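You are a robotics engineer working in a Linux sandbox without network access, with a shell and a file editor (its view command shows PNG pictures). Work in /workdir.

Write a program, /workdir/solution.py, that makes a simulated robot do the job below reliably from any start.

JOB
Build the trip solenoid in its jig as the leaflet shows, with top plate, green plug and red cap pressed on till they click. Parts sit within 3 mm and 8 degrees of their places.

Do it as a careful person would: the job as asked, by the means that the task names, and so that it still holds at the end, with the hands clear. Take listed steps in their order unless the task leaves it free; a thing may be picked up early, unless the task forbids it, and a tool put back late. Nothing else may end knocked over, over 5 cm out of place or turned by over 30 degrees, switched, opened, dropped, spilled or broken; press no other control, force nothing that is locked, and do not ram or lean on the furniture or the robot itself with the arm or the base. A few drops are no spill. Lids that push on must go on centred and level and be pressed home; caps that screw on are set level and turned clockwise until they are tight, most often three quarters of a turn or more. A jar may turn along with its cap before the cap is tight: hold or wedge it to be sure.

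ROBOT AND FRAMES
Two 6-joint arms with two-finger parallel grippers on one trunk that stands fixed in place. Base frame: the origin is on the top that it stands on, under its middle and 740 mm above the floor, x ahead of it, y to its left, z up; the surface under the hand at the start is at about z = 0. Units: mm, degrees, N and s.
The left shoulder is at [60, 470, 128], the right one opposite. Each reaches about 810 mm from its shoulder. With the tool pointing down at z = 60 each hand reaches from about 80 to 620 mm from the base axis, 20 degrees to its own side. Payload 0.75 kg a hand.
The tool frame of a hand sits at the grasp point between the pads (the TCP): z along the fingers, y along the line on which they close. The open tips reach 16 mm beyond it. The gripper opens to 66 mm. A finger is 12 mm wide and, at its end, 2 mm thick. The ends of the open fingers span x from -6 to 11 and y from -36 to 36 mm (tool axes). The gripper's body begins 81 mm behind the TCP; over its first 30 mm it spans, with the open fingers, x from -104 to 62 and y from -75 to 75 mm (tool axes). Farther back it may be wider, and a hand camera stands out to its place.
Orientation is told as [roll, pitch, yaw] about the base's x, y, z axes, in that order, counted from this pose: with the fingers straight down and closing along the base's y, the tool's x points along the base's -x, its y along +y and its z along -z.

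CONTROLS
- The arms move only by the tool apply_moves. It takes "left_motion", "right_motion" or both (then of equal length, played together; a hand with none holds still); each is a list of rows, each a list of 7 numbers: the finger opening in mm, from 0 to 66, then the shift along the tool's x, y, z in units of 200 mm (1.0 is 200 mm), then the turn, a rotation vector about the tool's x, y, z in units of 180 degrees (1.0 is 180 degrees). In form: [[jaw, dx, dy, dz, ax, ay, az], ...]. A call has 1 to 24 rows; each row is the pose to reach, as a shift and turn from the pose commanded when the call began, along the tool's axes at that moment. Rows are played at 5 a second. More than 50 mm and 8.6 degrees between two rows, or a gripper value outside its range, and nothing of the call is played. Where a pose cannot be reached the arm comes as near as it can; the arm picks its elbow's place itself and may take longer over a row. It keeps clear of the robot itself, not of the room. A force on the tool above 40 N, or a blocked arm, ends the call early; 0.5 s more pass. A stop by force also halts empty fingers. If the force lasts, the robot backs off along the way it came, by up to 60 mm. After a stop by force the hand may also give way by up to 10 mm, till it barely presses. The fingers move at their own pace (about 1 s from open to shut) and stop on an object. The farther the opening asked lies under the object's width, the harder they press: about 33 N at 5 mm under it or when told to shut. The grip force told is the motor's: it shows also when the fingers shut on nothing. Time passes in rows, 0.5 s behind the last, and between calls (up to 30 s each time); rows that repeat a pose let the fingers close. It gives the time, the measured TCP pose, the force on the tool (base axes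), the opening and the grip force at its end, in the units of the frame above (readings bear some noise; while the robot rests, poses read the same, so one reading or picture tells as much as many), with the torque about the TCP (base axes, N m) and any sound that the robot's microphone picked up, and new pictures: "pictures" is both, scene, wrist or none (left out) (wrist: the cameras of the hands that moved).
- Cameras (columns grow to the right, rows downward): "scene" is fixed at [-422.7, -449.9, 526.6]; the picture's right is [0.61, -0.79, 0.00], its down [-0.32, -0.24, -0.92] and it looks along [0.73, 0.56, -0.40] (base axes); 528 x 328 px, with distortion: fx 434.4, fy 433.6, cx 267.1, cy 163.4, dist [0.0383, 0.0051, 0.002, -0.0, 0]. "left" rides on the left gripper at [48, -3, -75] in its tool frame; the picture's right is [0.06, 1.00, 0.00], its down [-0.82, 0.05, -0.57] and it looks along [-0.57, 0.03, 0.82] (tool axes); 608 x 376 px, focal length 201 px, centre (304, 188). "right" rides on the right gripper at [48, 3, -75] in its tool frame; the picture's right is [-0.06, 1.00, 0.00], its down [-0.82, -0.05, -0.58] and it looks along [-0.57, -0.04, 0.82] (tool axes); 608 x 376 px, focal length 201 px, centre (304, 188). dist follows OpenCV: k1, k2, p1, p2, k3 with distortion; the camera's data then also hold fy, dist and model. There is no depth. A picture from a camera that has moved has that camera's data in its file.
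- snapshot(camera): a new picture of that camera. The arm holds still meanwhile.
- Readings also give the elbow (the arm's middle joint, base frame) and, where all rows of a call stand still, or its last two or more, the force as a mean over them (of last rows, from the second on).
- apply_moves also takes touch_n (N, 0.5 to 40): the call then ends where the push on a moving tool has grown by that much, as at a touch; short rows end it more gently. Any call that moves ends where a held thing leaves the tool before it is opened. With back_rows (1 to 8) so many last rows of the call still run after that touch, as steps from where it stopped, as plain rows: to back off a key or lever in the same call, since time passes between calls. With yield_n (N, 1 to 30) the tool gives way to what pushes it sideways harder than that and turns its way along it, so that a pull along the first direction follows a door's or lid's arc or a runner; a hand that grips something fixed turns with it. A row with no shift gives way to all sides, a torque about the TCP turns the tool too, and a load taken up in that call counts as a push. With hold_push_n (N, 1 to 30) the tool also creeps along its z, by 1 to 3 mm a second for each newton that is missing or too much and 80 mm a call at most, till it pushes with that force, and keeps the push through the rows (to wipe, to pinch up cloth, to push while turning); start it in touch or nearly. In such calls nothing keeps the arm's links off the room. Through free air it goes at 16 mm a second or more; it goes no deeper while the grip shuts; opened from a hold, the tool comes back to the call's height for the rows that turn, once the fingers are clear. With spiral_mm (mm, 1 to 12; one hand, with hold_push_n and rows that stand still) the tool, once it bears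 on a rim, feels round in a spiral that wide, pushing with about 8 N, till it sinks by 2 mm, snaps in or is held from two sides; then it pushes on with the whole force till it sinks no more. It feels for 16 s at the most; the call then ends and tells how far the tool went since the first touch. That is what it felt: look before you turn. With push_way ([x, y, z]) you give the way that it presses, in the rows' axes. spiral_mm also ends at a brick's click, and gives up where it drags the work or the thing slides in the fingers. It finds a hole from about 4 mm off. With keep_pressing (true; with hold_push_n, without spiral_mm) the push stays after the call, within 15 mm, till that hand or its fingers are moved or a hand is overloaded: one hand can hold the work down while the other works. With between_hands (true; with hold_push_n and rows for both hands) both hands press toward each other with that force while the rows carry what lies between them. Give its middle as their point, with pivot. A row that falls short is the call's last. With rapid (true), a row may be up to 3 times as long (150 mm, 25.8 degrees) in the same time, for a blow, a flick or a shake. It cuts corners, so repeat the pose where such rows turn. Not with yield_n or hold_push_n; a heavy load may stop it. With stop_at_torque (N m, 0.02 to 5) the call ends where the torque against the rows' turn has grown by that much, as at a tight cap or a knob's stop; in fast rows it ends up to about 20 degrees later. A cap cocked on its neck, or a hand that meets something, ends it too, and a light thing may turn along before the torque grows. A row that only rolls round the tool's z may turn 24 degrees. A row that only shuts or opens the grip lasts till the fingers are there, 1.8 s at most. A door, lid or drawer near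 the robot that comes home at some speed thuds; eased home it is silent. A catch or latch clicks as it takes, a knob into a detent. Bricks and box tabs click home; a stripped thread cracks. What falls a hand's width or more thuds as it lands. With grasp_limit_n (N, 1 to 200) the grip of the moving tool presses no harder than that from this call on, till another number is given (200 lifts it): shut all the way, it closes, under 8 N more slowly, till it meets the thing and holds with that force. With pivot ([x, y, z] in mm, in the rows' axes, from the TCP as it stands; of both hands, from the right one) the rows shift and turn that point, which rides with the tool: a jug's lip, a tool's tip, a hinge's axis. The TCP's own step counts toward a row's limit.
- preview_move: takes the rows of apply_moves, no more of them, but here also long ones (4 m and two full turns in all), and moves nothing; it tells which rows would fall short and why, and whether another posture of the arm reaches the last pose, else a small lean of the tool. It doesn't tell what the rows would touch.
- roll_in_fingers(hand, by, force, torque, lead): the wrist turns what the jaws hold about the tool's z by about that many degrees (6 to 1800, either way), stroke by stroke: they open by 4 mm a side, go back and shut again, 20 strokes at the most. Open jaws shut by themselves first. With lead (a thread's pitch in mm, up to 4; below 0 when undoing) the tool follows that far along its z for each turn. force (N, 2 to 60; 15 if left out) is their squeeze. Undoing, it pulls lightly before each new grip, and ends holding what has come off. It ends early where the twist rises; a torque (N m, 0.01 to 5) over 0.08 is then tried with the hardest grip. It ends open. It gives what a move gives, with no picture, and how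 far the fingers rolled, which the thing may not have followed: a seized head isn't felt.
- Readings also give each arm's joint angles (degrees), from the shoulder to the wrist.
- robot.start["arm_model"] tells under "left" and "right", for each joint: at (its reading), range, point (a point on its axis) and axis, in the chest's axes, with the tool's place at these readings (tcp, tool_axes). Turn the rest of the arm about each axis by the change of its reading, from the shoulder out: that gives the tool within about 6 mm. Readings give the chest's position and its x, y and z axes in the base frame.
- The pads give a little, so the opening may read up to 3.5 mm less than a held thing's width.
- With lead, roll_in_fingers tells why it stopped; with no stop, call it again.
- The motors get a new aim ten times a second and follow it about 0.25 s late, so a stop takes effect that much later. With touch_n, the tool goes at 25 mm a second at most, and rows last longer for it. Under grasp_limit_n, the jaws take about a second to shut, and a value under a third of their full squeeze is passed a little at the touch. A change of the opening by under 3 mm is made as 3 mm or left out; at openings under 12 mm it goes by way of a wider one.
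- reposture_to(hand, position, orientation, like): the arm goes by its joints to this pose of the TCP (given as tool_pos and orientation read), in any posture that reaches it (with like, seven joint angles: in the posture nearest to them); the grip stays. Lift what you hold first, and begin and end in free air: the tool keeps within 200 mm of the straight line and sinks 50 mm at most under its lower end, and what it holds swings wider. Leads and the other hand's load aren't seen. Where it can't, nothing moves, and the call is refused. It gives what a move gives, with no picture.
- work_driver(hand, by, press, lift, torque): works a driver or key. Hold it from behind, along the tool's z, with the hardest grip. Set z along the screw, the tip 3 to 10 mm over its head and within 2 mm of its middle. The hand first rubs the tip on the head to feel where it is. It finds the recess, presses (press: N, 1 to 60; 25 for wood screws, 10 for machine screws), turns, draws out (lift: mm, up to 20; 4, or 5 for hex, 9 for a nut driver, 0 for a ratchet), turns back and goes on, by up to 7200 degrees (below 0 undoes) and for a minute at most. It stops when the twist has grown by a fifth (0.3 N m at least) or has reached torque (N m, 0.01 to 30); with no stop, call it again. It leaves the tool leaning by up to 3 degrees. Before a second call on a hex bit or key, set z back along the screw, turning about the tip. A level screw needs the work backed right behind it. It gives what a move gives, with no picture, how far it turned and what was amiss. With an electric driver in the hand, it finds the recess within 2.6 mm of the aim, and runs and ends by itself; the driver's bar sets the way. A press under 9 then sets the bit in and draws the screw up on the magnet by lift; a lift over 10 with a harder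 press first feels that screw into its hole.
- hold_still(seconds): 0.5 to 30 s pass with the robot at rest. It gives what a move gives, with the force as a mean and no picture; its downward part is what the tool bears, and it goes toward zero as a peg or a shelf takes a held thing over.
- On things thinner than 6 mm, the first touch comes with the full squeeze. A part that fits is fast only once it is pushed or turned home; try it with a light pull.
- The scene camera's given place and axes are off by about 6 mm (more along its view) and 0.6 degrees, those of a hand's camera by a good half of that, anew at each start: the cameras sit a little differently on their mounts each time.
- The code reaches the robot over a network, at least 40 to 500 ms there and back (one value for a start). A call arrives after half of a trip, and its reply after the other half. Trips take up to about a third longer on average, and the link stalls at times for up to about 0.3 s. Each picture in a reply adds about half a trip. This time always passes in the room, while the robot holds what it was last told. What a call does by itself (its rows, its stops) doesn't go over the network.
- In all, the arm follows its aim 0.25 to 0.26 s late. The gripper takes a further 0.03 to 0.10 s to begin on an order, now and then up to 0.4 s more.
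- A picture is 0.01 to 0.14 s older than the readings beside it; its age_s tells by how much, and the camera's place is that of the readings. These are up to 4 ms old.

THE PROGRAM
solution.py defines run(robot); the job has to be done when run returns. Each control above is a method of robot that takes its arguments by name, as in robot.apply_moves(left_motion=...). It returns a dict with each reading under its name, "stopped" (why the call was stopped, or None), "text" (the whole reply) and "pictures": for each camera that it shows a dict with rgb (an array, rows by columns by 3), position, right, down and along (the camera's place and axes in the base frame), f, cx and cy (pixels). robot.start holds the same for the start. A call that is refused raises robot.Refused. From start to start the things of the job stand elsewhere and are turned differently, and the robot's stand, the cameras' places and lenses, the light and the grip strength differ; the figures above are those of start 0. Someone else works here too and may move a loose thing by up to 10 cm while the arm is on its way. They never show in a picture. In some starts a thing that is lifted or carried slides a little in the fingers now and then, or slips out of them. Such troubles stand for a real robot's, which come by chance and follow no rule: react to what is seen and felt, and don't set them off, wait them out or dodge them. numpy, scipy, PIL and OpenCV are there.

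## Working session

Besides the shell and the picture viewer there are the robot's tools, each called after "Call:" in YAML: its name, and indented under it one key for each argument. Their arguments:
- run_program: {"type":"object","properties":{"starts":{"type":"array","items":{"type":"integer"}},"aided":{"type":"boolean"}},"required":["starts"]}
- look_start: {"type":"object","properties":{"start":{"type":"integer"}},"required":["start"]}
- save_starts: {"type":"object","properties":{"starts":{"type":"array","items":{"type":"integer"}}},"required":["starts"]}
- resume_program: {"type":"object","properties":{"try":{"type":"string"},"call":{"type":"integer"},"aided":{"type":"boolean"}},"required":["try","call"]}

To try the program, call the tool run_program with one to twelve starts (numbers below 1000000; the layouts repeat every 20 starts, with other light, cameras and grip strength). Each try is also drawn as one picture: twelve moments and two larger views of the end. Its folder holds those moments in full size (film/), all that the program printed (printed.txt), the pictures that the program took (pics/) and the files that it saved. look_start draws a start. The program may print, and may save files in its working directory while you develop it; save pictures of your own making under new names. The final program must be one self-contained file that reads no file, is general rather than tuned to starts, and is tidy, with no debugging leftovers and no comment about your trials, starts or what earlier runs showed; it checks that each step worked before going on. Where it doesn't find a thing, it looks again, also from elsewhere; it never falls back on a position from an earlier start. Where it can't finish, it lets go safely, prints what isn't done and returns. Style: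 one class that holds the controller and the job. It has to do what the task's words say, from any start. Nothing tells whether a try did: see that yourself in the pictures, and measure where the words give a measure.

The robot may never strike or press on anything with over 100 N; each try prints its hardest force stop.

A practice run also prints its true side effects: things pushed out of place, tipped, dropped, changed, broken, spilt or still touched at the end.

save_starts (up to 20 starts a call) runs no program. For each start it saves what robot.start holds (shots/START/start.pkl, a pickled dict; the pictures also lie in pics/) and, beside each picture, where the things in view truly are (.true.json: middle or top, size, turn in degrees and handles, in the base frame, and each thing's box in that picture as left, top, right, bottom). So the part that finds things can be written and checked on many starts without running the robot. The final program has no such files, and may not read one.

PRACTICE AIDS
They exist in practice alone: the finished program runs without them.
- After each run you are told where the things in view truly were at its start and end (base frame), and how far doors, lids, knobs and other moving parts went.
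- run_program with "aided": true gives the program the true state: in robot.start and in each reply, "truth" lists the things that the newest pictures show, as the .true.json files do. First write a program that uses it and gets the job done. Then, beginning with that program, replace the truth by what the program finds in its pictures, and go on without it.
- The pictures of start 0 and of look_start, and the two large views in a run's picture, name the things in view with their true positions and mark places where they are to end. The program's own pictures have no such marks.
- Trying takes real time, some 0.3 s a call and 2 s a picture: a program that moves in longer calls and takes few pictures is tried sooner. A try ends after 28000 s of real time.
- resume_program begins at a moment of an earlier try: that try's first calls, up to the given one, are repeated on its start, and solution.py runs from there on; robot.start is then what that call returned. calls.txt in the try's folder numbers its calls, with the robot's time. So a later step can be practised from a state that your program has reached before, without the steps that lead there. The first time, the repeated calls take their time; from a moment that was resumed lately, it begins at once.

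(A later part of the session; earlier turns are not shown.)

```bash
cd /workdir && cat src/a_geometry.py src/b_consts.py src/c_arms.py
```

```text
"""Builds the trip solenoid in its jig, guided by the two hand cameras.

Units are millimetres and degrees. A pose is a 4 x 4 matrix, a twist is a shift followed by a
rotation vector, and a shape is a list of convex pieces and of edges.
"""
import itertools
from contextlib import suppress
from types import SimpleNamespace as Record

import cv2
import numpy as np
from scipy.optimize import least_squares
from scipy.spatial import ConvexHull
from scipy.spatial.transform import Rotation

inv, norm = np.linalg.inv, np.linalg.norm
X, Y, Z = np.eye(3)
ORIGIN = np.zeros(3)
MAT, RED, GREEN, YELLOW, ORANGE, DARK, PALE, STEEL, MIRROR = range(9)
HIDDEN = 7


# ---------------------------------------------------------------------------------- poses

def pose(position=ORIGIN, turn=ORIGIN):
    matrix = np.eye(4)
    matrix[:3, :3] = cv2.Rodrigues(np.radians(turn, dtype=float))[0]
    matrix[:3, 3] = position
    return matrix


def turn_of(matrix):
    return np.degrees(cv2.Rodrigues(matrix[:3, :3])[0].ravel())


def carry(matrix, points):
    return np.asarray(points) @ matrix[:3, :3].T + matrix[:3, 3]


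def nudged(matrix, twist, pivot):
    return pose(pivot + twist[:3], twist[3:]) @ pose(-pivot) @ matrix


def gap(start, goal, point=ORIGIN):
    """The twist from one pose to another, taken at a point that rides with them."""
    return np.r_[carry(goal, point) - carry(start, point), turn_of(goal @ inv(start))]


def angle(a, b):
    return np.degrees(np.arctan2(norm(np.cross(a, b)), np.dot(a, b)))


def swing(a, b):
    """The least rotation that takes direction a to direction b."""
    axis = np.cross(a, b)
    return pose(turn=angle(a, b) * (axis / norm(axis) if norm(axis) > 1e-9 else Y))


def grid(x, y, z, step):
    """Points this far apart that fill a box of these half sizes."""
    axes = [np.arange(-int(half / step), int(half / step) + 1) * float(step) for half in (x, y, z)]
    return np.array(list(itertools.product(*axes)))


def cloud(xs, ys, zs, step):
    """Points at most this far apart that fill a box, its faces included."""
    axes = [np.linspace(low, high, int(np.ceil((high - low) / step)) + 1) for low, high in (xs, ys, zs)]
    return np.array(list(itertools.product(*axes)))


def hand_pose(position, yaw=0.0, pitch=0.0):
    return pose(position, yaw * Z) @ pose(turn=(180 + pitch) * Y)


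# --------------------------------------------------------------------------------- shapes

def piece(corners=None, colour=None, points=(), tangents=(), barrel=None):
    planes = None
    if corners is not None:
        corners = np.array(corners, float)
        planes = np.unique(ConvexHull(corners).equations.round(6), axis=0)
    return [Record(corners=corners, planes=planes, colour=colour, barrel=barrel,
                   points=np.reshape(points, (-1, 3)), tangents=np.reshape(tangents, (-1, 3)))]


def stroke(start, end):
    length = norm(np.subtract(end, start))
    points = np.linspace(start, end, max(3, round(length / 1.5 + 0.6)))[1:-1]
    return points, np.tile(np.subtract(end, start) / length, (len(points), 1))


def lines(*corners):
    points, tangents = zip(*map(stroke, corners, corners[1:]))
    return piece(points=np.vstack(points), tangents=np.vstack(tangents))


def circle(count):
    angles = np.arange(count) * 2 * np.pi / count
    return np.c_[np.cos(angles), np.sin(angles), np.zeros(count)]


def ring(radius, z, x=0.0, y=0.0):
    spokes = circle(max(12, int(5 * radius)))
    return piece(points=radius * spokes + (x, y, z), tangents=np.cross(Z, spokes))


def oblong(xs, ys, z):
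    return lines(*[(xs[i], ys[k], z) for i, k in ((0, 0), (0, 1), (1, 1), (1, 0), (0, 0))])


def block(xs, ys, zs, colour=PALE, outline=True):
    corners = np.array(list(itertools.product(xs, ys, zs)), float)
    edges = [stroke(a, b) for a, b in itertools.combinations(corners, 2) if (a != b).sum() == 1]
    return piece(corners, colour, *(map(np.vstack, zip(*edges)) if outline else ()))


def drum(radius, zs, colour, rims=(), sides=True, x=0.0, y=0.0):
    ends = np.array([(x, y, z) for z in zs], float)
    corners = np.vstack([radius * circle(20) + end for end in ends])
    shape = piece(corners, colour, barrel=(ends, radius) if sides else None)
    return sum((ring(radius, z, x, y) for z in rims), shape)


def tube(bore, radius, zs, colour):
    shape, spokes = piece(barrel=(np.outer(zs, Z), radius)), circle(10)
    for sides in zip(spokes, np.roll(spokes, 1, axis=0)):
        shape += piece([r * side + z * Z for r in (1.03 * bore, radius) for side in sides for z in (0, zs[1])], colour)
    return sum((ring(r, z) for r in (bore, radius) for z in zs), shape)


def placed(shape, matrix):
    back, moved = inv(matrix), []
    for item in shape:
        solid = item.planes is not None
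        moved.append(Record(
            corners=carry(matrix, item.corners) if solid else None,
            planes=item.planes @ back if solid else None, colour=item.colour,
            barrel=item.barrel and (carry(matrix, item.barrel[0]), item.barrel[1]),
            points=carry(matrix, item.points), tangents=item.tangents @ matrix[:3, :3].T))
    return moved


def solids(shape):
    return [item for item in shape if item.planes is not None]


def corners_of(shape):
    return np.vstack([item.corners for item in solids(shape)])


def edges_of(shape, viewpoint):
    """Points and tangents along a shape's edges, with the outlines of its round sides."""
    edges = [(item.points, item.tangents) for item in shape]
    for ends, radius in (item.barrel for item in shape if item.barrel):
        axis = (ends[1] - ends[0]) / norm(ends[1] - ends[0])
        across = np.cross(axis, viewpoint - ends[0])
        cosine = radius / max(norm(across), radius)
        across /= norm(across) + 1e-9
        for side in (1, -1):
            spoke = cosine * np.cross(across, axis) + side * np.sqrt(1 - cosine ** 2) * across
            edges.append(stroke(*(ends + radius * spoke)))
    return map(np.vstack, zip(*edges))


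def first_hit(shape, viewpoint, rays, shrink=0.0):
    """How far along each ray the shape is met, in ray lengths, and its colour there."""
    depth, colour = np.full(len(rays), np.inf), np.full(len(rays), MAT)
    for item in solids(shape):
        slope = item.planes[:, :3] @ rays.T + 1e-12
        reach = -(item.planes @ np.r_[viewpoint, 1] + shrink)[:, None] / slope
        enter = np.where(slope < 0, reach, 0).max(0)
        hit = (enter < np.where(slope > 0, reach, np.inf).min(0)) & (enter < depth)
        depth[hit], colour[hit] = enter[hit], item.colour
    return depth, colour


def distance(shape, points):
    """A lower bound on the distance of the nearest point from the shape."""
    return min(((item.planes[:, :3] @ points.T + item.planes[:, 3:]).max(0).min()
                for item in solids(shape)), default=np.inf)


def base_shape():
    """The jig's base. Its origin is on the table under the solenoid's axis."""
    shape = block((-53.3, 36.2), (-57, 57), (-0.6, 8), ORANGE)
    for side in (1, -1):
        for xs in ((-51.1, -27.5), (9, 33.9)):
            shape += block(xs, (28.5 * side, 36.5 * side), (8, 19.2))
        for xs in ((-51.1, -43.5), (26.45, 33.9)):
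            shape += block(xs, (13.3 * side, 28.5 * side), (8, 19.2))
        for x in (-39.15, 20.8):
            shape += ring(5.7, 9, x, 48 * side)
            shape += drum(4.8, (9, 13), DARK, sides=False, x=x, y=48 * side)
    return shape


def yoke_shape():
    """The yoke as it lies in the jig, with its lip at -x."""
    shape = (block((-41.7, 21), (-27, 27), (8.3, 16), outline=False)
             + block((21.3, 25.45), (-21.7, 21.7), (16, 22)) + ring(13.2, 16))
    for z in (8.3, 16):
        shape += lines((-21, -27, z), (-41.7, -27, z), (-41.7, 27, z), (-21, 27, z))
    for side in (1, -1):
        wall = (21.7 * side, 27 * side)
        shape += block((-20.9, 20.9), wall, (16, 63.3)) + block((-7, 7), wall, (62, 70.9))
        shape += ring(2.25, 16, -32.85, 20 * side)
    return shape


def finger_shape():
    """The finger at +y of the tool frame when the hand is shut."""
    hull = [(x, y, 16.4) for x in (-2.6, 7.2) for y in (-0.2, 2.6)]
    hull += [(-25.6, 6, -46.6), (19, 5, -38.6), (17.2, 23, -28.3), (-20, 23, -28.3),
             (-28, 8, -70), (21, 8, -70), (-28, 48, -70), (21, 48, -62)]
    return (piece(hull, DARK)
            + lines((3.2, 0.02, 16.15), (-2.16, 0.06, 16.26), (-25.01, 6.43, -46.59))
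            + lines((7.8, 2.3, 15.3), (16.56, 21.57, -28.32))
            + lines((5.64, 6.25, -38.68), (13.3, 7.28, -47.07))
            + lines((10.99, 8.09, -55.13), (-2.02, 7.79, -55.22)))


def fingers(width):
    shape = placed(FINGER, pose(width / 2 * Y))
    return shape + placed(shape, np.diag([1.0, -1, 1, 1]))


def finger_points(width):
    points = FINGER_POINTS + width / 2 * Y
    return np.vstack([points, points * (1, -1, 1)])


BASE, YOKE = base_shape(), yoke_shape()
JIG = BASE + YOKE
FINGER = finger_shape()
FINGER_POINTS = np.vstack([cloud((-2.6 - 0.365 * up, 7.2 + 0.21 * up), (0, 2.6 + 0.46 * up), (16.4 - up,) * 2, 3 + up / 8)
                           for up in range(0, 86, 4)])
HAND_POINTS = np.vstack([cloud((-35, 35), (-75, 75), (-130, -75), 14), cloud((-104, -35), (-25, 25), (-135, -81), 14),
                         cloud((30, 62), (-20, 20), (-95, -65), 14), cloud((-40, 40), (-40, 40), (-240, -130), 20)])
LEAFLET = piece([(x, y, z) for x, z in ((0, 0), (-4, 6), (128, 268), (140, 268), (200, 0)) for y in (-212, 212)], PALE)
POLE = (drum(50, (0, 75), DARK)
        + piece(np.vstack([42 * circle(12) + 75 * Z, 30 * circle(12) + (-130, 0, 600)]), DARK))


def spot(radius, z, colour, y=0.0):
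    """A round hole or mark in a face."""
    return drum(radius, (z - 0.05, z + 0.05), colour, (z,), False, y=y)


def patch(xs, ys, z, colour=DARK):
    """An oblong hole in a face."""
    return block(xs, ys, (z - 0.05, z + 0.05), colour, False) + oblong(xs, ys, z)


def plug_shape():
    foot, top = (np.array([(1, 1, 1), (1, -1, 1), (-1, -1, 1), (-1, 1, 1), (1, 1, 1)]) * corner
                 for corner in ((6.5, 11, 0), (5.85, 10.9, 21.8)))
    shape = piece(np.vstack([foot, top]), GREEN) + lines(*foot) + lines(*top) + patch((-3.9, 3.9), (-8.5, 8.5), 0, GREEN)
    return sum((*map(lines, foot[1:], top[1:]), spot(2.95, 22, MIRROR, -5), spot(2.95, 22, MIRROR, 5)), shape)


def grips(width, z, depth, pitches, yaws=(0,)):
    """Tool poses in a part's frame that put the fingertips this far past the point z on its axis."""
    return [Record(width=width, tool=hand_pose(z * Z, yaw, pitch) @ pose((-1.5, 0, depth - 16.2)))
            for yaw in yaws for pitch in pitches]


LEANING = (-20, 20)
TURNING = (-140, -130, -90, -50, -40, 40, 50, 90, 130, 140)

# The parts in the leaflet's order. A part's frame has the jig's axes when the part is seated, and
# its origin in the middle of its foot.
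#   key: colours, place in the part and area of the patch that it is found by
#   turns: how many turns about its axis leave it alike (0: round)
#   rests: which of its directions can point down on the table, the usual one first
#   gates: heights in the jig at which its foot has to find an opening
#   seating, moving: the grips for putting it in, and further ones for moving and turning it
PARTS = {part.name: part for part in (
    Record(name="core", seat=pose(12 * Z), gates=[16], hover=76, clicks=False, felt=True, turns=0,
           key=([DARK], 12 * Z, (300, 1400)), rests=[-Z, (0.97, 0, 0.24)],
           seating=grips(16, 19, 6, [0]), moving=grips(16, 19, 6, LEANING) + grips(16, 15, 3, TURNING),
           shape=drum(13.05, (0, 2.7), DARK, (2.7,), False) + drum(8, (2.7, 23.3), DARK, (23.3,)) + drum(4, (23.3, 29.7), DARK, (29.7,))),
    Record(name="spring", seat=pose(35.6 * Z), gates=[41.8], hover=76, clicks=False, felt=True, turns=0,
           key=([DARK, PALE], 8 * Z, (50, 520)), rests=[-Z, X],
           seating=grips(14, 10, 4, [0]), moving=grips(14, 10, 4, LEANING) + grips(14, 9, 2, TURNING),
           shape=tube(4.85, 6.8, (1.15, 14.7), STEEL)),
    Record(name="coil", seat=pose(16 * Z), gates=[73, 52, 36], hover=82, clicks=False, felt=False, turns=1,
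           key=([YELLOW, ORANGE, RED], 30 * Z, (100, 2200)), rests=[-Z, X, Y, -Y, Z, (-0.93, 0, 0.37)],
           seating=grips(42, 34, 6, [0], (-90, 90)),
           moving=grips(42, 36, 6, LEANING + (0,), (0, 90, 180, 270)) + grips(42, 30, 4, TURNING, (0, 90, 180, 270)),
           shape=block((-21, 21), (-21, 21), (0, 3)) + block((-21, 21), (-21, 21), (45, 48))
           + drum(19, (3, 15), ORANGE) + drum(19.2, (15, 33), YELLOW, (15, 33)) + drum(19, (33, 45), ORANGE)
           + spot(8.4, 48, ORANGE) + spot(8.4, 0, ORANGE)
           + block((-38.8, -21), (-11.9, 11.9), (0, 16.2)) + block((-33.8, -26.8), (-7.9, 7.9), (16.2, 22.5), DARK)),
    Record(name="plunger", seat=pose(52 * Z), gates=[64], hover=80, clicks=False, felt=True, turns=0,
           key=([YELLOW], 35 * Z, (40, 600)), rests=[-Z, X],
           seating=grips(10, 40, 8, [0]), moving=grips(10, 40, 8, LEANING) + grips(16, 14, 3, TURNING),
           shape=drum(7.75, (0, 18.8), MIRROR, (1, 18.8)) + drum(4.9, (18.8, 46.5), YELLOW, (46.5,))
           + drum(3.85, (46.5, 48.2), YELLOW, (48.2,), False)),
    Record(name="plate", seat=pose(65 * Z), gates=[100, 92, 73], hover=109, clicks=True, felt=False, turns=2,
           key=([YELLOW], 14 * Z, (200, 1000)), rests=[-Z, Z],
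           seating=grips(25.6, 13, 3.5, [0], range(0, 180, 30)), moving=grips(25.6, 13, 2.5, LEANING, range(0, 180, 30)),
           shape=block((-21, 21), (-33, 33), (0, 8), outline=False) + drum(12.7, (8, 16.2), YELLOW, (8, 16.2))
           + oblong((-21, 21), (-33, 33), 8) + oblong((-20.4, 20.4), (-32.4, 32.4), 0)
           + spot(5.5, 16.2, DARK) + spot(5.5, 0, DARK)
           + sum((patch((-7.5, 7.5), ys, z) for ys in ((-27.6, -21.4), (21.4, 27.6)) for z in (0, 8)), [])),
    Record(name="plug", seat=pose((-30.4, 0, 32)), gates=[39.8], hover=52, clicks=True, felt=True, turns=2,
           key=([GREEN], 11 * Z, (200, 1200)), rests=[X, -Z, Z, Y],
           seating=grips(22, 14, 4, [-25]), moving=grips(22, 13, 2, TURNING + LEANING + (0, 70, -70, 110, -110)),
           shape=plug_shape()),
    Record(name="cap", seat=pose(90 * Z), gates=[100], hover=109, clicks=True, felt=True, turns=0,
           key=([RED], 10 * Z, (180, 900)), rests=[-Z, X, Z],
           seating=grips(20, 11, 4, [0]), moving=grips(20, 11, 4, LEANING) + grips(20, 9, 2, TURNING),
           shape=drum(9.9, (0, 15.4), RED, (0.4, 15.4)) + drum(8.1, (15.4, 18.3), RED, (18.3,), False) + spot(5.4, 0, DARK)))}

FREE_TOPS = ("plug", "cap")  # the parts that fingertips can press on from above
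OPEN = 66.0
PADS = np.array([2.0, 0, 12])
PECKS = [0.45 * np.sqrt(k) * np.array([np.cos(2.4 * k), np.sin(2.4 * k), 0]) for k in (0, *range(26))]
JOINT_RANGE = np.array([[-170, -90, 22, -150, 10, -170], [170, 79, 163, 150, 123, 170]])
FRICTION = np.array([0.1, 1.1, 0.27, 0.08, 0.1, 0.12])  # degrees of lead at which a joint moves
SCATTER = np.array([0.06, 0.14, 0.14, 0.09, 0.17, 0.08])  # degrees by which it misses its mark
STIFFNESS = np.array([2.7, 3.8, 4.0, 0.9, 1.1, 0.22])  # N m for each further degree
MAP_ORIGIN, MAP_SIZE = np.array([300, 900]), np.array([1200, 1800])

MAT_TONE = np.array([0.645, 0.73, 0.805], "f4")
# Rows: the colour that a surface has. Columns: the class that its pixels may be given.
RESEMBLANCE = np.array([
    [1.0, 0.0, 0.0, 0.0, 0.0, 0.1, 0.3, 0.0],
    [0.0, 1.0, 0.0, 0.0, 0.4, 0.2, 0.1, 0.0],
    [0.0, 0.0, 1.0, 0.1, 0.0, 0.3, 0.0, 0.0],
    [0.0, 0.0, 0.2, 1.0, 0.6, 0.3, 0.3, 0.0],
    [0.0, 0.9, 0.0, 0.6, 1.0, 0.8, 0.2, 0.0],
    [0.1, 0.3, 0.3, 0.1, 0.1, 1.0, 0.2, 0.0],
    [0.3, 0.0, 0.0, 0.3, 0.2, 0.3, 1.0, 0.0],
    [0.1, 0.0, 0.0, 0.1, 0.1, 0.9, 1.0, 0.0],
    [0.8, 0.0, 0.0, 0.2, 0.1, 0.8, 1.0, 0.0]], "f4")


class Unfinished(Exception):
    """A step that cannot be done."""


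class Setback(Exception):
    """A try that went wrong and may be made again."""


class Overload(Setback):
    """A move that the force limit has stopped."""


class SolenoidBuilder:
    """Arm control, vision, planning and the assembly steps."""

    def __init__(self, robot):
        self.robot = robot
        self.arms = [self.make_arm(name) for name in ("left", "right")]
        self.jig = self.leaflet = self.subject = None
        self.loose, self.lost, self.seated = {}, {}, {}
        self.sightings = []
        self.clicked = False

    # ------------------------------------------------------------------------- kinematics

    def make_arm(self, name):
        start = self.robot.start
        model = start["arm_model"][name]
        shoulder, elbow, wrist = np.array(model["point"])[[1, 3, 5]]
        arm = Record(name=name, side=np.sign(shoulder[1]), jaw=OPEN, held=None, parked=False,
                     shoulder=shoulder + start["chest position"], offsets=np.zeros(6), friction=FRICTION,
                     links=(norm(elbow - shoulder), norm(wrist - elbow), norm(model["tcp"] - wrist)))
        self.read(arm, start)
        self.resync(arm)
        picture = start["pictures"][name]
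        axes = np.array([picture[key] for key in ("right", "down", "along")]).T
        camera = pose(picture["position"], Rotation.from_matrix(axes).as_rotvec(degrees=True))
        arm.mount = inv(self.forward(arm, arm.q)) @ camera
        return arm

    @staticmethod
    def forward(arm, q):
        upper, fore, hand = arm.links
        return (pose(arm.shoulder, q[0] * Z) @ pose(turn=q[1] * Y) @ pose(upper * Z, q[2] * Y)
                @ pose(fore * Z, q[3] * Z) @ pose(turn=q[4] * Y) @ pose(hand * Z, q[5] * Z))

    @staticmethod
    def inverse(arm, tool):
        """Waist, shoulder, elbow, forearm roll, wrist and spin angles for a tool pose."""
        upper, fore, hand = arm.links
        wrist = carry(tool, -hand * Z) - arm.shoulder
        bend = np.arccos(np.clip((wrist @ wrist - upper ** 2 - fore ** 2) / (2 * upper * fore), -1, 1))
        lean = (np.arctan2(norm(wrist[:2]), wrist[2])
                - np.arctan2(fore * np.sin(bend), upper + fore * np.cos(bend)))
        q = np.degrees([np.arctan2(wrist[1], wrist[0]), lean, bend])
        rest = (pose(turn=q[0] * Z) @ pose(turn=(q[1] + q[2]) * Y))[:3, :3].T @ tool[:3, :3]
        return np.r_[q, np.degrees([np.arctan2(rest[1, 2], rest[0, 2]), np.arccos(min(1, rest[2, 2])),
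                                    np.arctan2(rest[2, 1], -rest[2, 0])])]

    def tool(self, arm, q=None):
        """Where the tool truly is when the joints read q."""
        return self.forward(arm, (arm.q if q is None else q) + arm.offsets)

    def joints(self, arm, tool):
        """The joint readings that put the tool there, or None out of reach."""
        q = self.inverse(arm, tool) - arm.offsets
        return q if ((q > JOINT_RANGE[0]) & (q < JOINT_RANGE[1])).all() else None

    def jacobian(self, arm, point):
        now = self.tool(arm)
        return np.array([gap(now, self.tool(arm, arm.q + step), point) for step in 0.1 * np.eye(6)]).T / 0.1

    # ------------------------------------------------------------------------ arm control

    def read(self, arm, reply):
        turn = Rotation.from_euler("xyz", reply[arm.name + "_orientation"], degrees=True)
        tool = pose(reply[arm.name + "_tool_pos"], turn.as_rotvec(degrees=True)) @ hand_pose(ORIGIN)
        arm.q = self.inverse(arm, tool)
        arm.width = reply[arm.name + "_width"]
        arm.force = np.array(reply[arm.name + "_wrist_force"])

    @staticmethod
    def resync(arm):
        """Starts the book-keeping of the commanded pose afresh from the readings."""
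        arm.aim, arm.sag = arm.q.copy(), np.zeros(6)
        arm.doubt = np.array([np.diag([1.0, (0.25 * width) ** 2]) for width in FRICTION])

    def ask(self, control, **arguments):
        """Calls one of the robot's controls and listens for a click."""
        try:
            reply = control(**arguments)
        except self.robot.Refused as refusal:
            raise Setback(f"a call was refused: {refusal}") from None
        sounds = reply["text"].partition("heard")[2]
        self.clicked |= "snap" in sounds or "click" in sounds
        return reply

    def play(self, arm, aims, picture=False):
        """Commands these joint angles, one a row, and returns the last reply."""
        rows, before = [], arm.aim
        for aim in aims:
            step = gap(self.forward(arm, before), self.forward(arm, aim))
            count = int(max(norm(step[:3]) / 45, norm(step[3:]) / 8)) + 1
            rows += list(np.linspace(before, aim, count + 1)[1:])
            before = aim
        while rows:
            batch, rows = rows[:24], rows[24:]
            back = inv(self.forward(arm, arm.aim))
            steps = [back @ self.forward(arm, aim) for aim in batch]
            motion = [np.r_[arm.jaw, step[:3, 3] / 200, turn_of(step) / 180].tolist() for step in steps]
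            reply = self.ask(self.robot.apply_moves, **{arm.name + "_motion": motion},
                             pictures="wrist" if picture and not rows else "none")
            arm.aim = batch[-1]
            self.read(arm, reply)
            if reply["stopped"]:
                self.resync(arm)
                trouble = Overload if "force" in reply["stopped"] else Setback
                raise trouble(f"the {arm.name} arm was stopped ({reply['stopped']})")
        return reply

    def drive(self, arm, path, picture=False, free=True):
        """Leads the joint readings along a path.

        A joint moves only once its command is ahead of it by its sag and its friction. That lead
        is added for each joint that is to move, and learnt anew from every move through free air.
        """
        start, before, heading, aims = arm.q, arm.q, np.zeros(6), []
        for q in path:
            heading = np.where(abs(q - before) > 0.015, np.sign(q - before), heading)
            aims.append(q + arm.sag + heading * arm.friction)
            before = q
        # The robot skips a very small step. A step inside the shoulder's friction makes it count.
        last, rest = aims[-1], aims[-1].copy()
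        rest[1] = before[1] + arm.sag[1] - 0.4 * arm.friction[1] * (heading[1] or np.sign(arm.aim - arm.q - arm.sag)[1])
        if not heading[1]:
            for aim in aims:
                aim[1] = arm.aim[1]
        reply = self.play(arm, aims + [last] * int(abs(heading[1])) + [rest] * (3 if picture else 2), picture)
        if free:
            self.learn(arm, last - arm.q, heading, abs(arm.q - start)[1:5].max())
        return self.shot(arm, reply) if picture else None

    @staticmethod
    def learn(arm, lead, heading, travelled):
        """A Kalman step on each joint's sag and friction, from the lead that it came to rest with."""
        arm.doubt = arm.doubt + np.multiply.outer((SCATTER * (0.15 + 0.15 * travelled)) ** 2, np.diag([1, 0.05]))
        rule = np.c_[np.maximum(abs(heading), FRICTION < 2 * SCATTER), heading]
        spread = np.einsum("jab,jb->ja", arm.doubt, rule)
        gain = spread / ((spread * rule).sum(1) + SCATTER ** 2)[:, None]
        surprise = lead - arm.sag - heading * arm.friction
        arm.sag = arm.sag + gain[:, 0] * surprise
        arm.friction = np.clip(arm.friction + gain[:, 1] * surprise, 0.4 * FRICTION, 2 * FRICTION)
        arm.doubt = arm.doubt - gain[:, :, None] * spread[:, None]

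    def straight(self, arm, start, goal, stride=30.0):
        """Joint readings along a straight line of the tool, easing in at its end; None if it has gaps."""
        end = self.joints(arm, goal)
        if end is None:
            return None
        first = self.tool(arm, start)[:3, 3]
        count = int(max(norm(goal[:3, 3] - first) / stride, abs(end - start).max() / 7)) + 1
        path = []
        for share in np.r_[np.arange(0.7, count - 0.5), count - 0.15] / count:
            tool = self.tool(arm, start + share * (end - start))
            tool[:3, 3] = first + share * (goal[:3, 3] - first)
            q = self.joints(arm, tool)
            path.append(start + share * (end - start) if q is None else q)
        return path + [end]

    def slide(self, arm, goal, stride=8.0, picture=False, free=True):
        path = self.straight(arm, arm.q, goal, stride)
        if path is None:
            raise Setback(f"the {arm.name} arm cannot reach a pose")
        return self.drive(arm, path, picture, free)

    def grip(self, arm, jaw, picture=False):
        arm.jaw = float(jaw)
        reply = self.play(arm, [arm.aim] * 4, picture)
        return self.shot(arm, reply) if picture else None
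```

```bash
cd /workdir && cat src/d_vision.py src/e_find.py
```

```text
    # ------------------------------------------------------------------------------ vision

    def shot(self, arm, reply):
        picture = reply["pictures"][arm.name]
        return Record(arm=arm, q=arm.q, width=arm.width, rgb=picture["rgb"], focal=picture["f"],
                      centre=np.array([picture["cx"], picture["cy"]]) - 0.5, labels=None, edges=None)

    @staticmethod
    def smoothed(shot):
        return cv2.GaussianBlur(shot.rgb.astype("f4") / 255, (0, 0), 0.6)

    @staticmethod
    def tones(shot):
        return cv2.GaussianBlur(np.sqrt(shot.rgb.astype("f4") / 255), (0, 0), 0.8)

    def labels(self, shot):
        """Each pixel's colour class, judged against the mat's own tint."""
        if shot.labels is None:
            tones = self.tones(shot) + 0.01
            some = tones[::4, ::4].reshape(-1, 3)
            mat = some[(some[:, 2] > 1.1 * some[:, 0]) & (some[:, 2] > 0.55)]
            if len(mat) > 100:
                tones *= MAT_TONE / np.median(mat, 0)
            red, green, blue = np.log(tones).transpose(2, 0, 1)
            u, v = red - green + 0.06, green - blue + 0.05
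            hue, vivid = np.degrees(np.arctan2(v, u)), np.hypot(u, v) > 0.24
            shot.labels = np.select(
                [tones.max(2) < 0.42, vivid & (abs(hue) < 20), vivid & (hue >= 20) & (hue < 55),
                 vivid & (hue >= 55) & (hue < 110), vivid & (hue >= 110), tones.max(2) < 0.55,
                 u + v > -0.02], [DARK, RED, ORANGE, YELLOW, GREEN, DARK, PALE], MAT).astype("u1")
            view = self.view(shot)
            shot.labels[self.cover(view, view.fingers)] = HIDDEN
            shot.labels[[0, -1]] = shot.labels[:, [0, -1]] = HIDDEN
        return shot.labels

    def edge_maps(self, shot):
        """How clear an edge lies at each pixel, for eight directions of its normal."""
        if shot.edges is None:
            tones, maps = self.tones(shot), []
            dx, dy = cv2.Sobel(tones, -1, 1, 0), cv2.Sobel(tones, -1, 0, 1)
            xx, xy, yy = (cv2.transform(a * b, np.ones((1, 3))) for a, b in ((dx, dx), (dx, dy), (dy, dy)))
            for c, s in circle(16)[:8, :2].tolist():
                maps.append(np.sqrt(abs(c * c * xx + 2 * c * s * xy + s * s * yy)))
            shot.edges = np.array([cv2.GaussianBlur(np.clip(maps[k] - maps[k - 4], 0, 0.4), (0, 0), 1.0) * 600
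                                   for k in range(8)]).astype("u1")
        return shot.edges

    def view(self, shot, blockers=(), tool=None):
        """A shot with its camera's pose and with what may stand in the way."""
        tool = self.tool(shot.arm, shot.q) if tool is None else tool
        return Record(shot=shot, camera=tool @ shot.arm.mount, blockers=solids(blockers),
                      fingers=placed(solids(fingers(shot.width)), tool))

    def cover(self, view, shape, margin=1):
        """The pixels that a shape covers."""
        mask = np.zeros(view.shot.rgb.shape[:2], "u1")
        for item in shape:
            pixels = self.project(view, item.corners)
            if abs(pixels).max() < 30000:
                cv2.fillConvexPoly(mask, cv2.convexHull(pixels.round().astype("i4")), 1)
        return cv2.dilate(mask, np.ones((margin, margin))) > 0

    def labels_at(self, view, pixels):
        labels, (columns, rows) = self.labels(view.shot), np.moveaxis(pixels.round(), -1, 0)
        return labels[rows.clip(0, len(labels) - 1).astype(int), columns.clip(0, labels.shape[1] - 1).astype(int)]

    @staticmethod
    def project(view, points):
        local = carry(inv(view.camera), points)
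        return local[..., :2] / np.maximum(local[..., 2:], 1e-3) * view.shot.focal + view.shot.centre

    @staticmethod
    def rays(view, pixels):
        flat = (np.asarray(pixels, float) - view.shot.centre) / view.shot.focal
        return np.c_[flat, np.ones(len(flat))] @ view.camera[:3, :3].T

    @staticmethod
    def framed(view, pixels, margin=3):
        return ((pixels > margin) & (pixels < np.array(view.shot.rgb.shape[1::-1]) - 1 - margin)).all(-1)

    def outline(self, view, shape, every=1):
        """The visible edge points of a shape, with their pixels and their normals in the picture."""
        eye = view.camera[:3, 3]
        points, tangents = (array[::every] for array in edges_of(shape, eye))
        pixels = self.project(view, points)
        along = self.project(view, points + 0.1 * tangents) - pixels
        seen = self.framed(view, pixels) & (norm(along, axis=1) > 0.01)
        seen[seen] = first_hit(shape, eye, points[seen] - eye, 0.25)[0] > 1
        seen[seen] = first_hit(view.blockers + view.fingers, eye, points[seen] - eye, 0.1)[0] > 1
        along = along[seen] / norm(along[seen], axis=1)[:, None]
        return points[seen], pixels[seen], along[:, ::-1] * (1, -1)

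    def search(self, views, shape, guesses, shifts):
        """The guess and shift whose edges match best, as (score, pose)."""
        best = (0.0, guesses[0])
        every = max(1, sum(len(item.points) for item in shape) // 350)
        for guess in guesses:
            total, count = np.zeros(len(shifts)), 8
            for view in views:
                points, _, normals = self.outline(view, placed(shape, guess), every)
                pixels = self.project(view, points + shifts[:, None]).round().astype(int)
                inside = self.framed(view, pixels, 0)
                bins = np.round(np.arctan2(normals[:, 1], normals[:, 0]) * 8 / np.pi).astype(int) % 8
                total += (self.edge_maps(view.shot)[bins, pixels[..., 1] * inside, pixels[..., 0] * inside]
                          * inside).sum(1)
                count += len(points)
            if total.max() / count > best[0]:
                best = (total.max() / count, pose(shifts[total.argmax()]) @ guess)
        return best

    @staticmethod
    def nearest_edges(image, pixels, normals, reach):
        """Along each normal: how far off the likeliest edge lies, and its contrast."""
        steps = np.arange(-reach - 1.5, reach + 1.6, 0.5)
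        profile = 0
        for aside in (-1, 0, 1):
            at = (pixels + aside * normals[:, ::-1] * (1, -1))[:, None] + steps[:, None] * normals[:, None]
            profile += cv2.remap(image, at.astype("f4"), None, cv2.INTER_CUBIC, borderMode=cv2.BORDER_REPLICATE) / 3
        contrast = norm(profile[:, 2:] - profile[:, :-2], axis=2) / np.sqrt(4 * profile.mean((1, 2))[:, None] + 0.02)
        before, middle, after, steps = contrast[:, :-2], contrast[:, 1:-1], contrast[:, 2:], steps[2:-2]
        merit = (middle > before) * (middle >= after) * np.sqrt(middle) * np.exp(-1.4 * (steps / reach) ** 2)
        peak = np.arange(len(pixels)), merit.argmax(1)
        bend = np.minimum(before[peak] - 2 * middle[peak] + after[peak], -1e-6)
        return (steps[peak[1]] + np.clip(0.25 * (before[peak] - after[peak]) / bend, -0.5, 0.5),
                middle[peak] * (merit[peak] > 0))

    def fit(self, views, shape, guess, spread, pivot, prior=None, reaches=(4, 3, 2, 2, 1.5, 1.5)):
        """Fits a shape's pose to the edges in the views.

        Spread is how far the twist about the pivot may stray from the prior. The result holds the
        pose, the weight of the evidence on that twist, and the share of edge points confirmed.
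        """
        prior = guess if prior is None else prior
        stiffness = np.diag(np.asarray(spread, float) ** -2)
        point, images = carry(inv(prior), pivot), [self.smoothed(view.shot) for view in views]
        result = Record(pose=guess, weight=np.zeros((6, 6)), support=0.0, count=0)
        for turn, reach in enumerate(reaches):
            if turn % 3 == 0:
                body = placed(shape, result.pose)
                outlines = [self.outline(view, body) for view in views]
                outlines = [(carry(inv(result.pose), points), normals) for points, _, normals in outlines]
            centre, rows = carry(result.pose, point), []
            for view, image, (points, normals) in zip(views, images, outlines):
                if len(points):
                    points = carry(result.pose, points)
                    pixels = self.project(view, points)
                    slope = np.array([((self.project(view, points + 0.01 * axis) - pixels) * normals).sum(1)
                                      for axis in (X, Y, Z)]).T / 0.01
                    rows.append(np.column_stack([slope, np.radians(np.cross(points - centre, slope)),
                                                 *self.nearest_edges(image, pixels, normals, reach)]))
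            if not rows:
                break
            rows = np.vstack(rows)
            slopes, offsets, trust = rows[:, :6], rows[:, 6], np.clip((rows[:, 7] - 0.012) / 0.05, 0, 1)
            twist, strayed = np.zeros(6), gap(prior, result.pose, point)
            for _ in range(4):
                weights = trust / (1 + ((offsets - slopes @ twist) / (0.3 * reach)) ** 2)
                result.weight = slopes.T @ (slopes * weights[:, None])
                twist = np.linalg.solve(result.weight + stiffness,
                                        slopes.T @ (weights * offsets) - stiffness @ strayed)
            result.pose = nudged(result.pose, twist, centre)
            result.support = np.mean((abs(offsets - slopes @ twist) < 0.7) & (trust > 0.1))
            result.count = len(rows)
        return result

    def likeness(self, view, shape, slack):
        """Matches a shape's colours, and the mat round it, up to slack mm from where it is put.

        Gives the score from 0 to 1, the best level shift, and the pixels that show the shape.
        """
        corners, eye = corners_of(shape), view.camera[:3, 3]
        outermost = self.project(view, corners)
        if not self.framed(view, outermost.mean(0), -30) or np.ptp(outermost) > 2000:
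            return 0.0, ORIGIN, 0.0
        margin = 2 + 0.15 * np.ptp(outermost, axis=0).min()
        low, high = outermost.min(0) - margin, outermost.max(0) + margin
        pixels = low + (high - low) * (grid(1, 1, 0, 1 / 14)[:, :2] + 1) / 2
        rays = self.rays(view, pixels)
        depth, colour = first_hit(shape, eye, rays)
        clear = first_hit(view.blockers, eye, rays)[0] >= depth
        inside = colour != MAT
        groups = (colour[:, None] == np.unique(colour[inside])).astype("f4")
        shares = groups.sum(0) ** 0.6 / (groups.sum(0) ** 0.6).sum()
        shifts, middle = grid(1, 1, 0, 1 / 6) * slack, corners.mean(0)
        moves = self.project(view, middle + shifts) - self.project(view, middle)
        seen = self.labels_at(view, pixels + moves[:, None])
        agree, shown = RESEMBLANCE[colour, seen] * clear, (seen != HIDDEN) * clear
        scores = (np.exp(np.log(0.05 + 0.95 * (agree @ groups + 1) / (shown @ groups + 2)) @ shares)
                  * np.minimum(1, (shown & inside).sum(1) / (0.6 * inside.sum() + 1))
                  * ((agree * ~inside).sum(1) + 1) / ((shown * ~inside).sum(1) + 2))
        best = (scores - 0.002 * norm(shifts, axis=1) / (slack + 1)).argmax()
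        return scores[best], shifts[best], (shown[best] & inside).mean() * np.prod(high - low)

    def blobs(self, view, colours, height, join=1):
        """Patches of these colours as (place at that height, area in square mm, area in pixels)."""
        mask = np.isin(self.labels(view.shot), colours) & ~self.cover(view, view.blockers, 5)
        mask = cv2.morphologyEx(mask.astype("u1"), cv2.MORPH_CLOSE, np.ones((join, join)))
        mask = cv2.morphologyEx(mask, cv2.MORPH_OPEN, np.ones((3, 3)))
        _, _, stats, middles = cv2.connectedComponentsWithStats(mask)
        eye, rays, pixels = view.camera[:3, 3], self.rays(view, middles[1:]), stats[1:, cv2.CC_STAT_AREA]
        depths = (height - eye[2]) / np.minimum(rays[:, 2], -1e-6)
        areas = pixels * (depths / view.shot.focal) ** 2 / norm(rays, axis=1)
        good = ((pixels >= 10) & (rays[:, 2] < -0.4 * norm(rays, axis=1))
                & (first_hit(view.blockers, eye, rays)[0] > depths))
        return list(zip((eye + depths[:, None] * rays)[good], areas[good], pixels[good]))

    # ------------------------------------------------------------------------- calibration

    def calibrate_mount(self, arm, shots):
        """Finds the camera's true place on the hand from the fingers' edges."""
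        shape = [item for item in fingers(shots[0].width) if item.planes is None]
        views = [Record(shot=shot, camera=arm.mount, blockers=[], fingers=[]) for shot in shots]
        _, guess = self.search(views, shape, [np.eye(4)], grid(10, 9, 10, 1.25))
        found = self.fit(views, shape, guess, (4, 4, 4, 0.3, 0.3, 0.3), arm.mount[:3, 3], np.eye(4))
        arm.mount = inv(found.pose) @ arm.mount

    def assembly(self, mount=JIG, but=None):
        """The jig, or the yoke alone, with the parts that sit in it, in the jig's frame."""
        return sum((placed(PARTS[name].shape, seat) for name, seat in self.seated.items() if name != but), mount)

    def sight_jig(self, shot, blockers=(), guess=None, slack=1.0):
        """The jig's pose as this shot's arm has to take it here; None if it is not seen well.

        A sighting from a new posture is kept for the calibration of the joints.
        """
        view, shape = self.view(shot, blockers), self.assembly()
        prior = guess = self.jig if guess is None else guess
        middle, turns = carry(guess, 30 * Z), [ORIGIN]
        depth = swing(Z, view.camera[:3, 3] - middle)
        shifts = carry(depth, grid(5, 5, 3, 1) * (1, 1, 2 * slack)) * norm(view.camera[:3, 3] - middle) / 140
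        if slack > 1:
            guess = pose(self.likeness(view, placed(shape, guess), 6 * slack)[1]) @ guess
            turns = grid(1, 1, 1, 1)[::2] * 0.7 * slack
        _, guess = self.search([view], shape, [nudged(guess, np.r_[ORIGIN, turn], middle) for turn in turns], shifts)
        found = self.fit([view], shape, guess, slack * np.array([5, 5, 5, 1.2, 1.2, 1.2]), middle, prior,
                         (4, 3, 3, 2, 2, 1.5, 1.5))
        if found.support < 0.5 or found.count < 300:
            return None
        noise = inv(found.weight / 10 + 1e-4 * np.eye(6)) + np.diag([1.2, 1.2, 1.2, 0.4, 0.4, 0.4]) ** 2
        tool = self.tool(shot.arm, shot.q)
        if all(arm is not shot.arm or abs(q - shot.q).max() > 6 for arm, q, _, _ in self.sightings):
            self.sightings.append((shot.arm, shot.q, inv(tool) @ found.pose, inv(np.linalg.cholesky(noise))))
        return found.pose

    def calibrate_joints(self):
        """Solves for the joint offsets of both arms and the jig's place from all sightings."""
        def misfit(values):
            self.arms[0].offsets, self.arms[1].offsets = values[:6], values[6:12]
            self.jig = pose((*values[12:], 0))
            return np.concatenate([values[:12] / 2.5] + [
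                weight @ gap(self.jig, self.tool(arm, q) @ seen, 30 * Z) for arm, q, seen, weight in self.sightings])

        start = np.r_[self.arms[0].offsets, self.arms[1].offsets, self.jig[:2, 3]]
        return misfit(least_squares(misfit, start, loss="soft_l1", f_scale=2, max_nfev=12).x)

    # ---------------------------------------------------------------------- finding things

    def find_jig(self, arm, shots):
        """Finds the jig by its orange plate and calibrates this arm on it."""
        tries = [(pixels, place, shot) for shot in shots
                 for place, area, pixels in self.blobs(self.view(shot), [ORANGE], 8, 31) if area > 2000]
        guesses = []
        for _, place, shot in tries:
            guess = pose(place * (1, 1, 0))
            score, shift, shown = self.likeness(self.view(shot), placed(JIG, guess), 48)
            guesses.append((score, pose(shift) @ guess, shot))
        for _, guess, first in sorted(guesses, key=lambda item: -item[0])[:4]:
            if self.sight_jig(first, guess=guess, slack=5) is not None:
                break
        else:
            return False
        self.jig = guess if self.jig is None else self.jig
        self.calibrate_joints()
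        for shot in sorted(shots, key=lambda other: abs(other.q - first.q).sum())[1:]:
            if self.likeness(self.view(shot), placed(JIG, self.jig), 18)[0] > 0.5:
                if self.sight_jig(shot, slack=2) is not None:
                    self.calibrate_joints()
        return True

    def find_leaflet(self, shots):
        """Finds the leaflet's foot as the oblong where the mat is never seen."""
        cells = grid(300, 600, 0, 4) + 500 * X
        seen = np.array([self.labels_at(view, self.project(view, cells)) for view in map(self.view, shots)])
        free = np.where((seen == MAT).any(0), 1, np.where((seen == PALE).any(0), -1, 0))
        free = free.reshape(151, 301).astype("f4")
        best = (0.0, None)
        for yaw in range(-36, 37, 2):
            x, y, _ = carry(pose(turn=-yaw * Z), grid(200, 260, 0, 4)).T
            inner = (x > 0) & (x < 70) & (abs(y) < 210)
            outer = (x > -24) & (x < 70) & (abs(y) < 250) & ~inner
            kernel = outer / outer.sum() - inner / inner.sum()
            scores = cv2.filter2D(free, -1, kernel.reshape(101, 131), borderType=cv2.BORDER_CONSTANT)
            if scores.max() > best[0]:
                best = (scores.max(), pose(cells[scores.argmax()], yaw * Z))
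        self.leaflet = best[1] if best[0] > 1 else None
        return best[0]

    def fixtures(self):
        shape = POLE + sum((drum(125, (0, 110), DARK, x=arm.shoulder[0], y=arm.shoulder[1]) for arm in self.arms), [])
        if self.jig is not None:
            shape = shape + placed(solids(self.assembly()), self.jig)
        return shape if self.leaflet is None else shape + placed(LEAFLET, self.leaflet)

    def scenery(self, *but):
        """All that is known to stand on the table."""
        return sum((placed(solids(PARTS[name].shape), where) for name, where in self.loose.items() if name not in but),
                   self.fixtures())

    @staticmethod
    def resting(part, down, step=15):
        """The poses at the origin in which a part rests with this direction of its own down."""
        turn = swing(down, -Z)
        turn[2, 3] = -carry(turn, corners_of(part.shape))[:, 2].min()
        span = 360 if abs(down[2]) < 1 else 360 / part.turns if part.turns else 1
        return [pose(turn=yaw * Z) @ turn for yaw in np.arange(0, span, step)]

    def guesses(self, part, view, place, rests):
        """The ways in which a part may rest so as to show its patch at this place, the likeliest first."""
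        eye, found, size = view.camera[:3, 3], [], np.sqrt(part.key[2][1])
        for start in (start for down in rests for start in self.resting(part, down)):
            mark = carry(start, part.key[1])
            guess = pose(eye + (place - eye) * (mark[2] - eye[2]) / (place[2] - eye[2]) - mark) @ start
            for slack in (0.4 * size, 0.12 * size):
                score, shift, _ = self.likeness(view, placed(solids(part.shape), guess), slack)
                guess = pose(shift) @ guess
            found.append((score, guess))
        return sorted(found, key=lambda item: -item[0])

    def patches(self, part, view):
        """The places of the patches that have the colour and size of this part's."""
        colours, key, (least, most) = part.key
        return [place for place, area, _ in self.blobs(view, colours, min(key[2], 20), 3)
                if least < area < most and -40 < place[0] < 680 and distance(view.blockers, place[None]) > 3]

    def candidates(self, part, shots, rests, blockers=()):
        """Where the part may lie, as (score, pose), the likeliest first."""
        blockers = [*self.scenery(part.name), *blockers]
        views = [self.view(shot, blockers) for shot in shots]
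        seeds = [(place, view) for view in views for place in self.patches(part, view)]
        found, tried = [], []
        for place, view in sorted(seeds, key=lambda seed: norm(seed[0] - seed[1].camera[:3, 3])):
            if sum(norm(place - other) < 20 for other in tried) < 2:
                tried.append(place)
                score, guess = self.guesses(part, view, place, rests)[0]
                shape = placed(solids(part.shape), guess)
                feet = np.array([(*item.corners.mean(0)[:2], 4) for item in shape])
                if score > 0.35 and distance(blockers, feet) > 4:
                    scores, _, shown = zip(*(self.likeness(other, shape, 12) for other in views))
                    found.append((np.dot(scores, shown) / (sum(shown) + 30), guess))
        return sorted(found, key=lambda item: -item[0])

    def track(self, part, shot, guess, slack, level=None):
        """Fits a loose part near where it is thought to be, with a score from its colours and edges.

        Level is the height at which it is known to rest, if that is not the guess's.
        """
        view = self.view(shot, self.scenery(part.name))
        score, shift, _ = self.likeness(view, placed(solids(part.shape), guess), slack)
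        guess = pose(shift * (slack > 2)) @ guess
        middle = carry(guess, corners_of(part.shape).mean(0))
        plain = part.turns == 0 and abs(guess[2, 2]) > 0.99
        turns = [0] if plain else np.linspace(-1.2, 1.2, 9) * slack
        _, start = self.search([view], part.shape, [nudged(guess, np.r_[ORIGIN, turn * Z], middle) for turn in turns],
                               grid(1, 1, 0, 1 / 6) * min(slack, 3))
        prior = start if level is None else pose((level - start[2, 3]) * Z) @ start
        found = self.fit([view], part.shape, start, (4, 4, 2, 0.15, 0.15, 0.01 if plain else 4), middle, prior)
        found.score = self.likeness(view, placed(solids(part.shape), found.pose), 0.5)[0] * found.support
        return found

    def check_turn(self, part, shot, where):
        """Makes sure that a standing part does not match better when it is turned about its axis."""
        view = self.view(shot, self.scenery(part.name))
        turned = [where @ pose(turn=turn * Z) for turn in range(0, 360 // part.turns, 30)]
        scores = [self.likeness(view, placed(solids(part.shape), other), 1.5)[0] for other in turned]
        if max(scores) > scores[0] + 0.08:
            self.loose[part.name], self.subject = turned[np.argmax(scores)], None
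            raise Setback(f"the {part.name} is turned otherwise")

    def screws_show(self, view, where):
        """Whether the plug's screws are seen where this pose has them, as spots that are not green."""
        points = [1.5 * circle(24) + (0, y, 22.3) for y in (-5, 5)] + [4 * circle(24) + 11 * Z]
        pixels = self.project(view, carry(where, points)).astype("f4")
        green = np.log(cv2.remap(self.tones(view.shot), pixels, None, cv2.INTER_LINEAR) + 0.02) @ (-0.5, 1, -0.5)
        return (angle(view.camera[:3, 3] - carry(where, 22 * Z), where[:3, 2]) < 74
                and green[:2].mean(1).max() < 0.6 * np.percentile(green[2], 70))

    def glance(self, part, where, facing=None):
        """Looks across a part's corner, toward a given point if there is one.

        Gives the view, and the fits of the ways in which the part may rest near this pose, the best first.
        """
        middle, level = carry(where, corners_of(part.shape).mean(0)), where[:2, abs(where[2, :3]).argmin()]
        yaws = np.degrees(np.arctan2(level[1], level[0])) + np.arange(45, 360, 90)
        if facing is not None:
            yaws = [max(yaws, key=lambda yaw: carry(pose(turn=yaw * Z), X) @ (facing - middle))]
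        view = self.view(self.peer(middle, yaws, -20, 55), self.scenery(part.name))
        places = [place for place in self.patches(part, view) if norm((place - middle)[:2]) < 45]
        fits = [self.track(part, view.shot, guess, 7) for place in places for down in part.rests
                for _, guess in self.guesses(part, view, place, [down])[:3]]
        return view, sorted((found for found in fits if found.score > 0.3), key=lambda found: -found.score)

    @staticmethod
    def grounded(part, where):
        return pose(-carry(where, corners_of(part.shape))[:, 2].min() * Z) @ where

    def examine(self, part, where):
        """Tells from looks from the side and from above how a part lies near this pose; None if it does not."""
        _, fits = self.glance(part, where)
        if not fits:
            return None
        shot = self.peer(carry(fits[0].pose, corners_of(part.shape).mean(0)), range(0, 360, 45), 22, 55)
        for found in fits:
            again = self.track(part, shot, self.grounded(part, found.pose), 7)
            usual = angle(carry(found.pose, part.rests[0]) - found.pose[:3, 3], -Z) < 20
            found.pose, found.score = again.pose, found.score * again.score * (1.25 if usual else 1)
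        best = max(fits, key=lambda found: found.score)
        return self.grounded(part, best.pose) if best.score > 0.1 else None

    def examine_plug(self, plug, where):
        """Tells how the plug lies near this pose, by looking for its screws from two sides; None if it does not."""
        found = facing = None
        for _ in range(2):
            view, fits = self.glance(plug, where, facing)
            if not fits:
                break
            found = where = self.grounded(plug, fits[0].pose)
            for turn in (pose(11 * Z, degrees * X) @ pose(-11 * Z) for degrees in (0, 90, 180, 270)):
                if self.screws_show(view, fits[0].pose @ turn):
                    return where @ turn
            facing = view.camera[:3, 3]
        return found

    def find_in_jig(self, part, shot, heights):
        """The part's pose in the jig's frame if it stands at one of these heights over its seat, else None."""
        jig = self.sight_seat(shot, placed(part.shape, self.jig @ part.seat), self.jig)
        if jig is None:
            return None
        view = self.view(shot, placed(self.assembly(but=part.name), jig))
        guesses = [jig @ pose((height - part.seat[2, 3]) * Z) @ part.seat for height in heights]
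        best = max((self.fit([view], part.shape, guess, (0.5, 0.5, 0.2, 0.7, 0.7, 1.5), guess[:3, 3], None, (2, 2, 1.5, 1.5))
                    for guess in guesses), key=lambda found: found.support)
        return inv(jig) @ best.pose if best.support > 0.35 else None

    def lookouts(self, near):
        """Sets of pictures: round a point, then of the whole table."""
        if near is not None:
            yield [self.peer(near * (1, 1, 0), yaws, 0, 190) for yaws in ((-70, -40, -130), (70, 40, 130))]
        for height in (220, 290):
            yield [shot for arm in self.arms for shot in self.sweep(arm, height)]

    def seek(self, part):
        """Finds a part whose place, or the way it lies, is not sure."""
        last = self.lost.get(part.name)
        if last is not None and norm(last[:2, 3] - self.jig[:2, 3]) < 45:
            shot = self.peer((self.jig @ part.seat)[:3, 3], (0, -30, 30), 0, 90)
            where = self.find_in_jig(part, shot, [part.seat[2, 3] + 1.5 * part.clicks, *part.gates])
            if where is not None and not part.clicks and norm(where[:3, 3] - part.seat[:3, 3]) < 2.5:
                self.seated[part.name] = part.seat
            elif where is not None:
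                self.loose[part.name] = self.jig @ where
            if where is not None:
                return
        examine = self.examine_plug if part.name == "plug" else self.examine
        found = None if last is None or last[2, 3] > 30 else examine(part, last)
        lookouts = self.lookouts(None if last is None else last[:3, 3])
        while found is None:
            shots = next(lookouts, None)
            if shots is None:
                raise Unfinished(f"the {part.name} is not found")
            looks = (examine(part, guess) for _, guess in self.candidates(part, shots, part.rests)[:3])
            found = next((look for look in looks if look is not None), None)
        self.loose[part.name] = found

    def notice(self, shot, place, blockers=()):
        """Makes sure that no other part has been put near a place where the hand is to go down."""
        for name, where in self.loose.items():
            for score, found in self.candidates(PARTS[name], [shot], [-where[2, :3].round()], blockers)[:1]:
                if score > 0.6 and norm(found[:2, 3] - place[:2]) < 80 and norm(found[:2, 3] - where[:2, 3]) > 30:
                    self.loose[name] = found
                    raise Setback(f"the {name} has been moved")
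```

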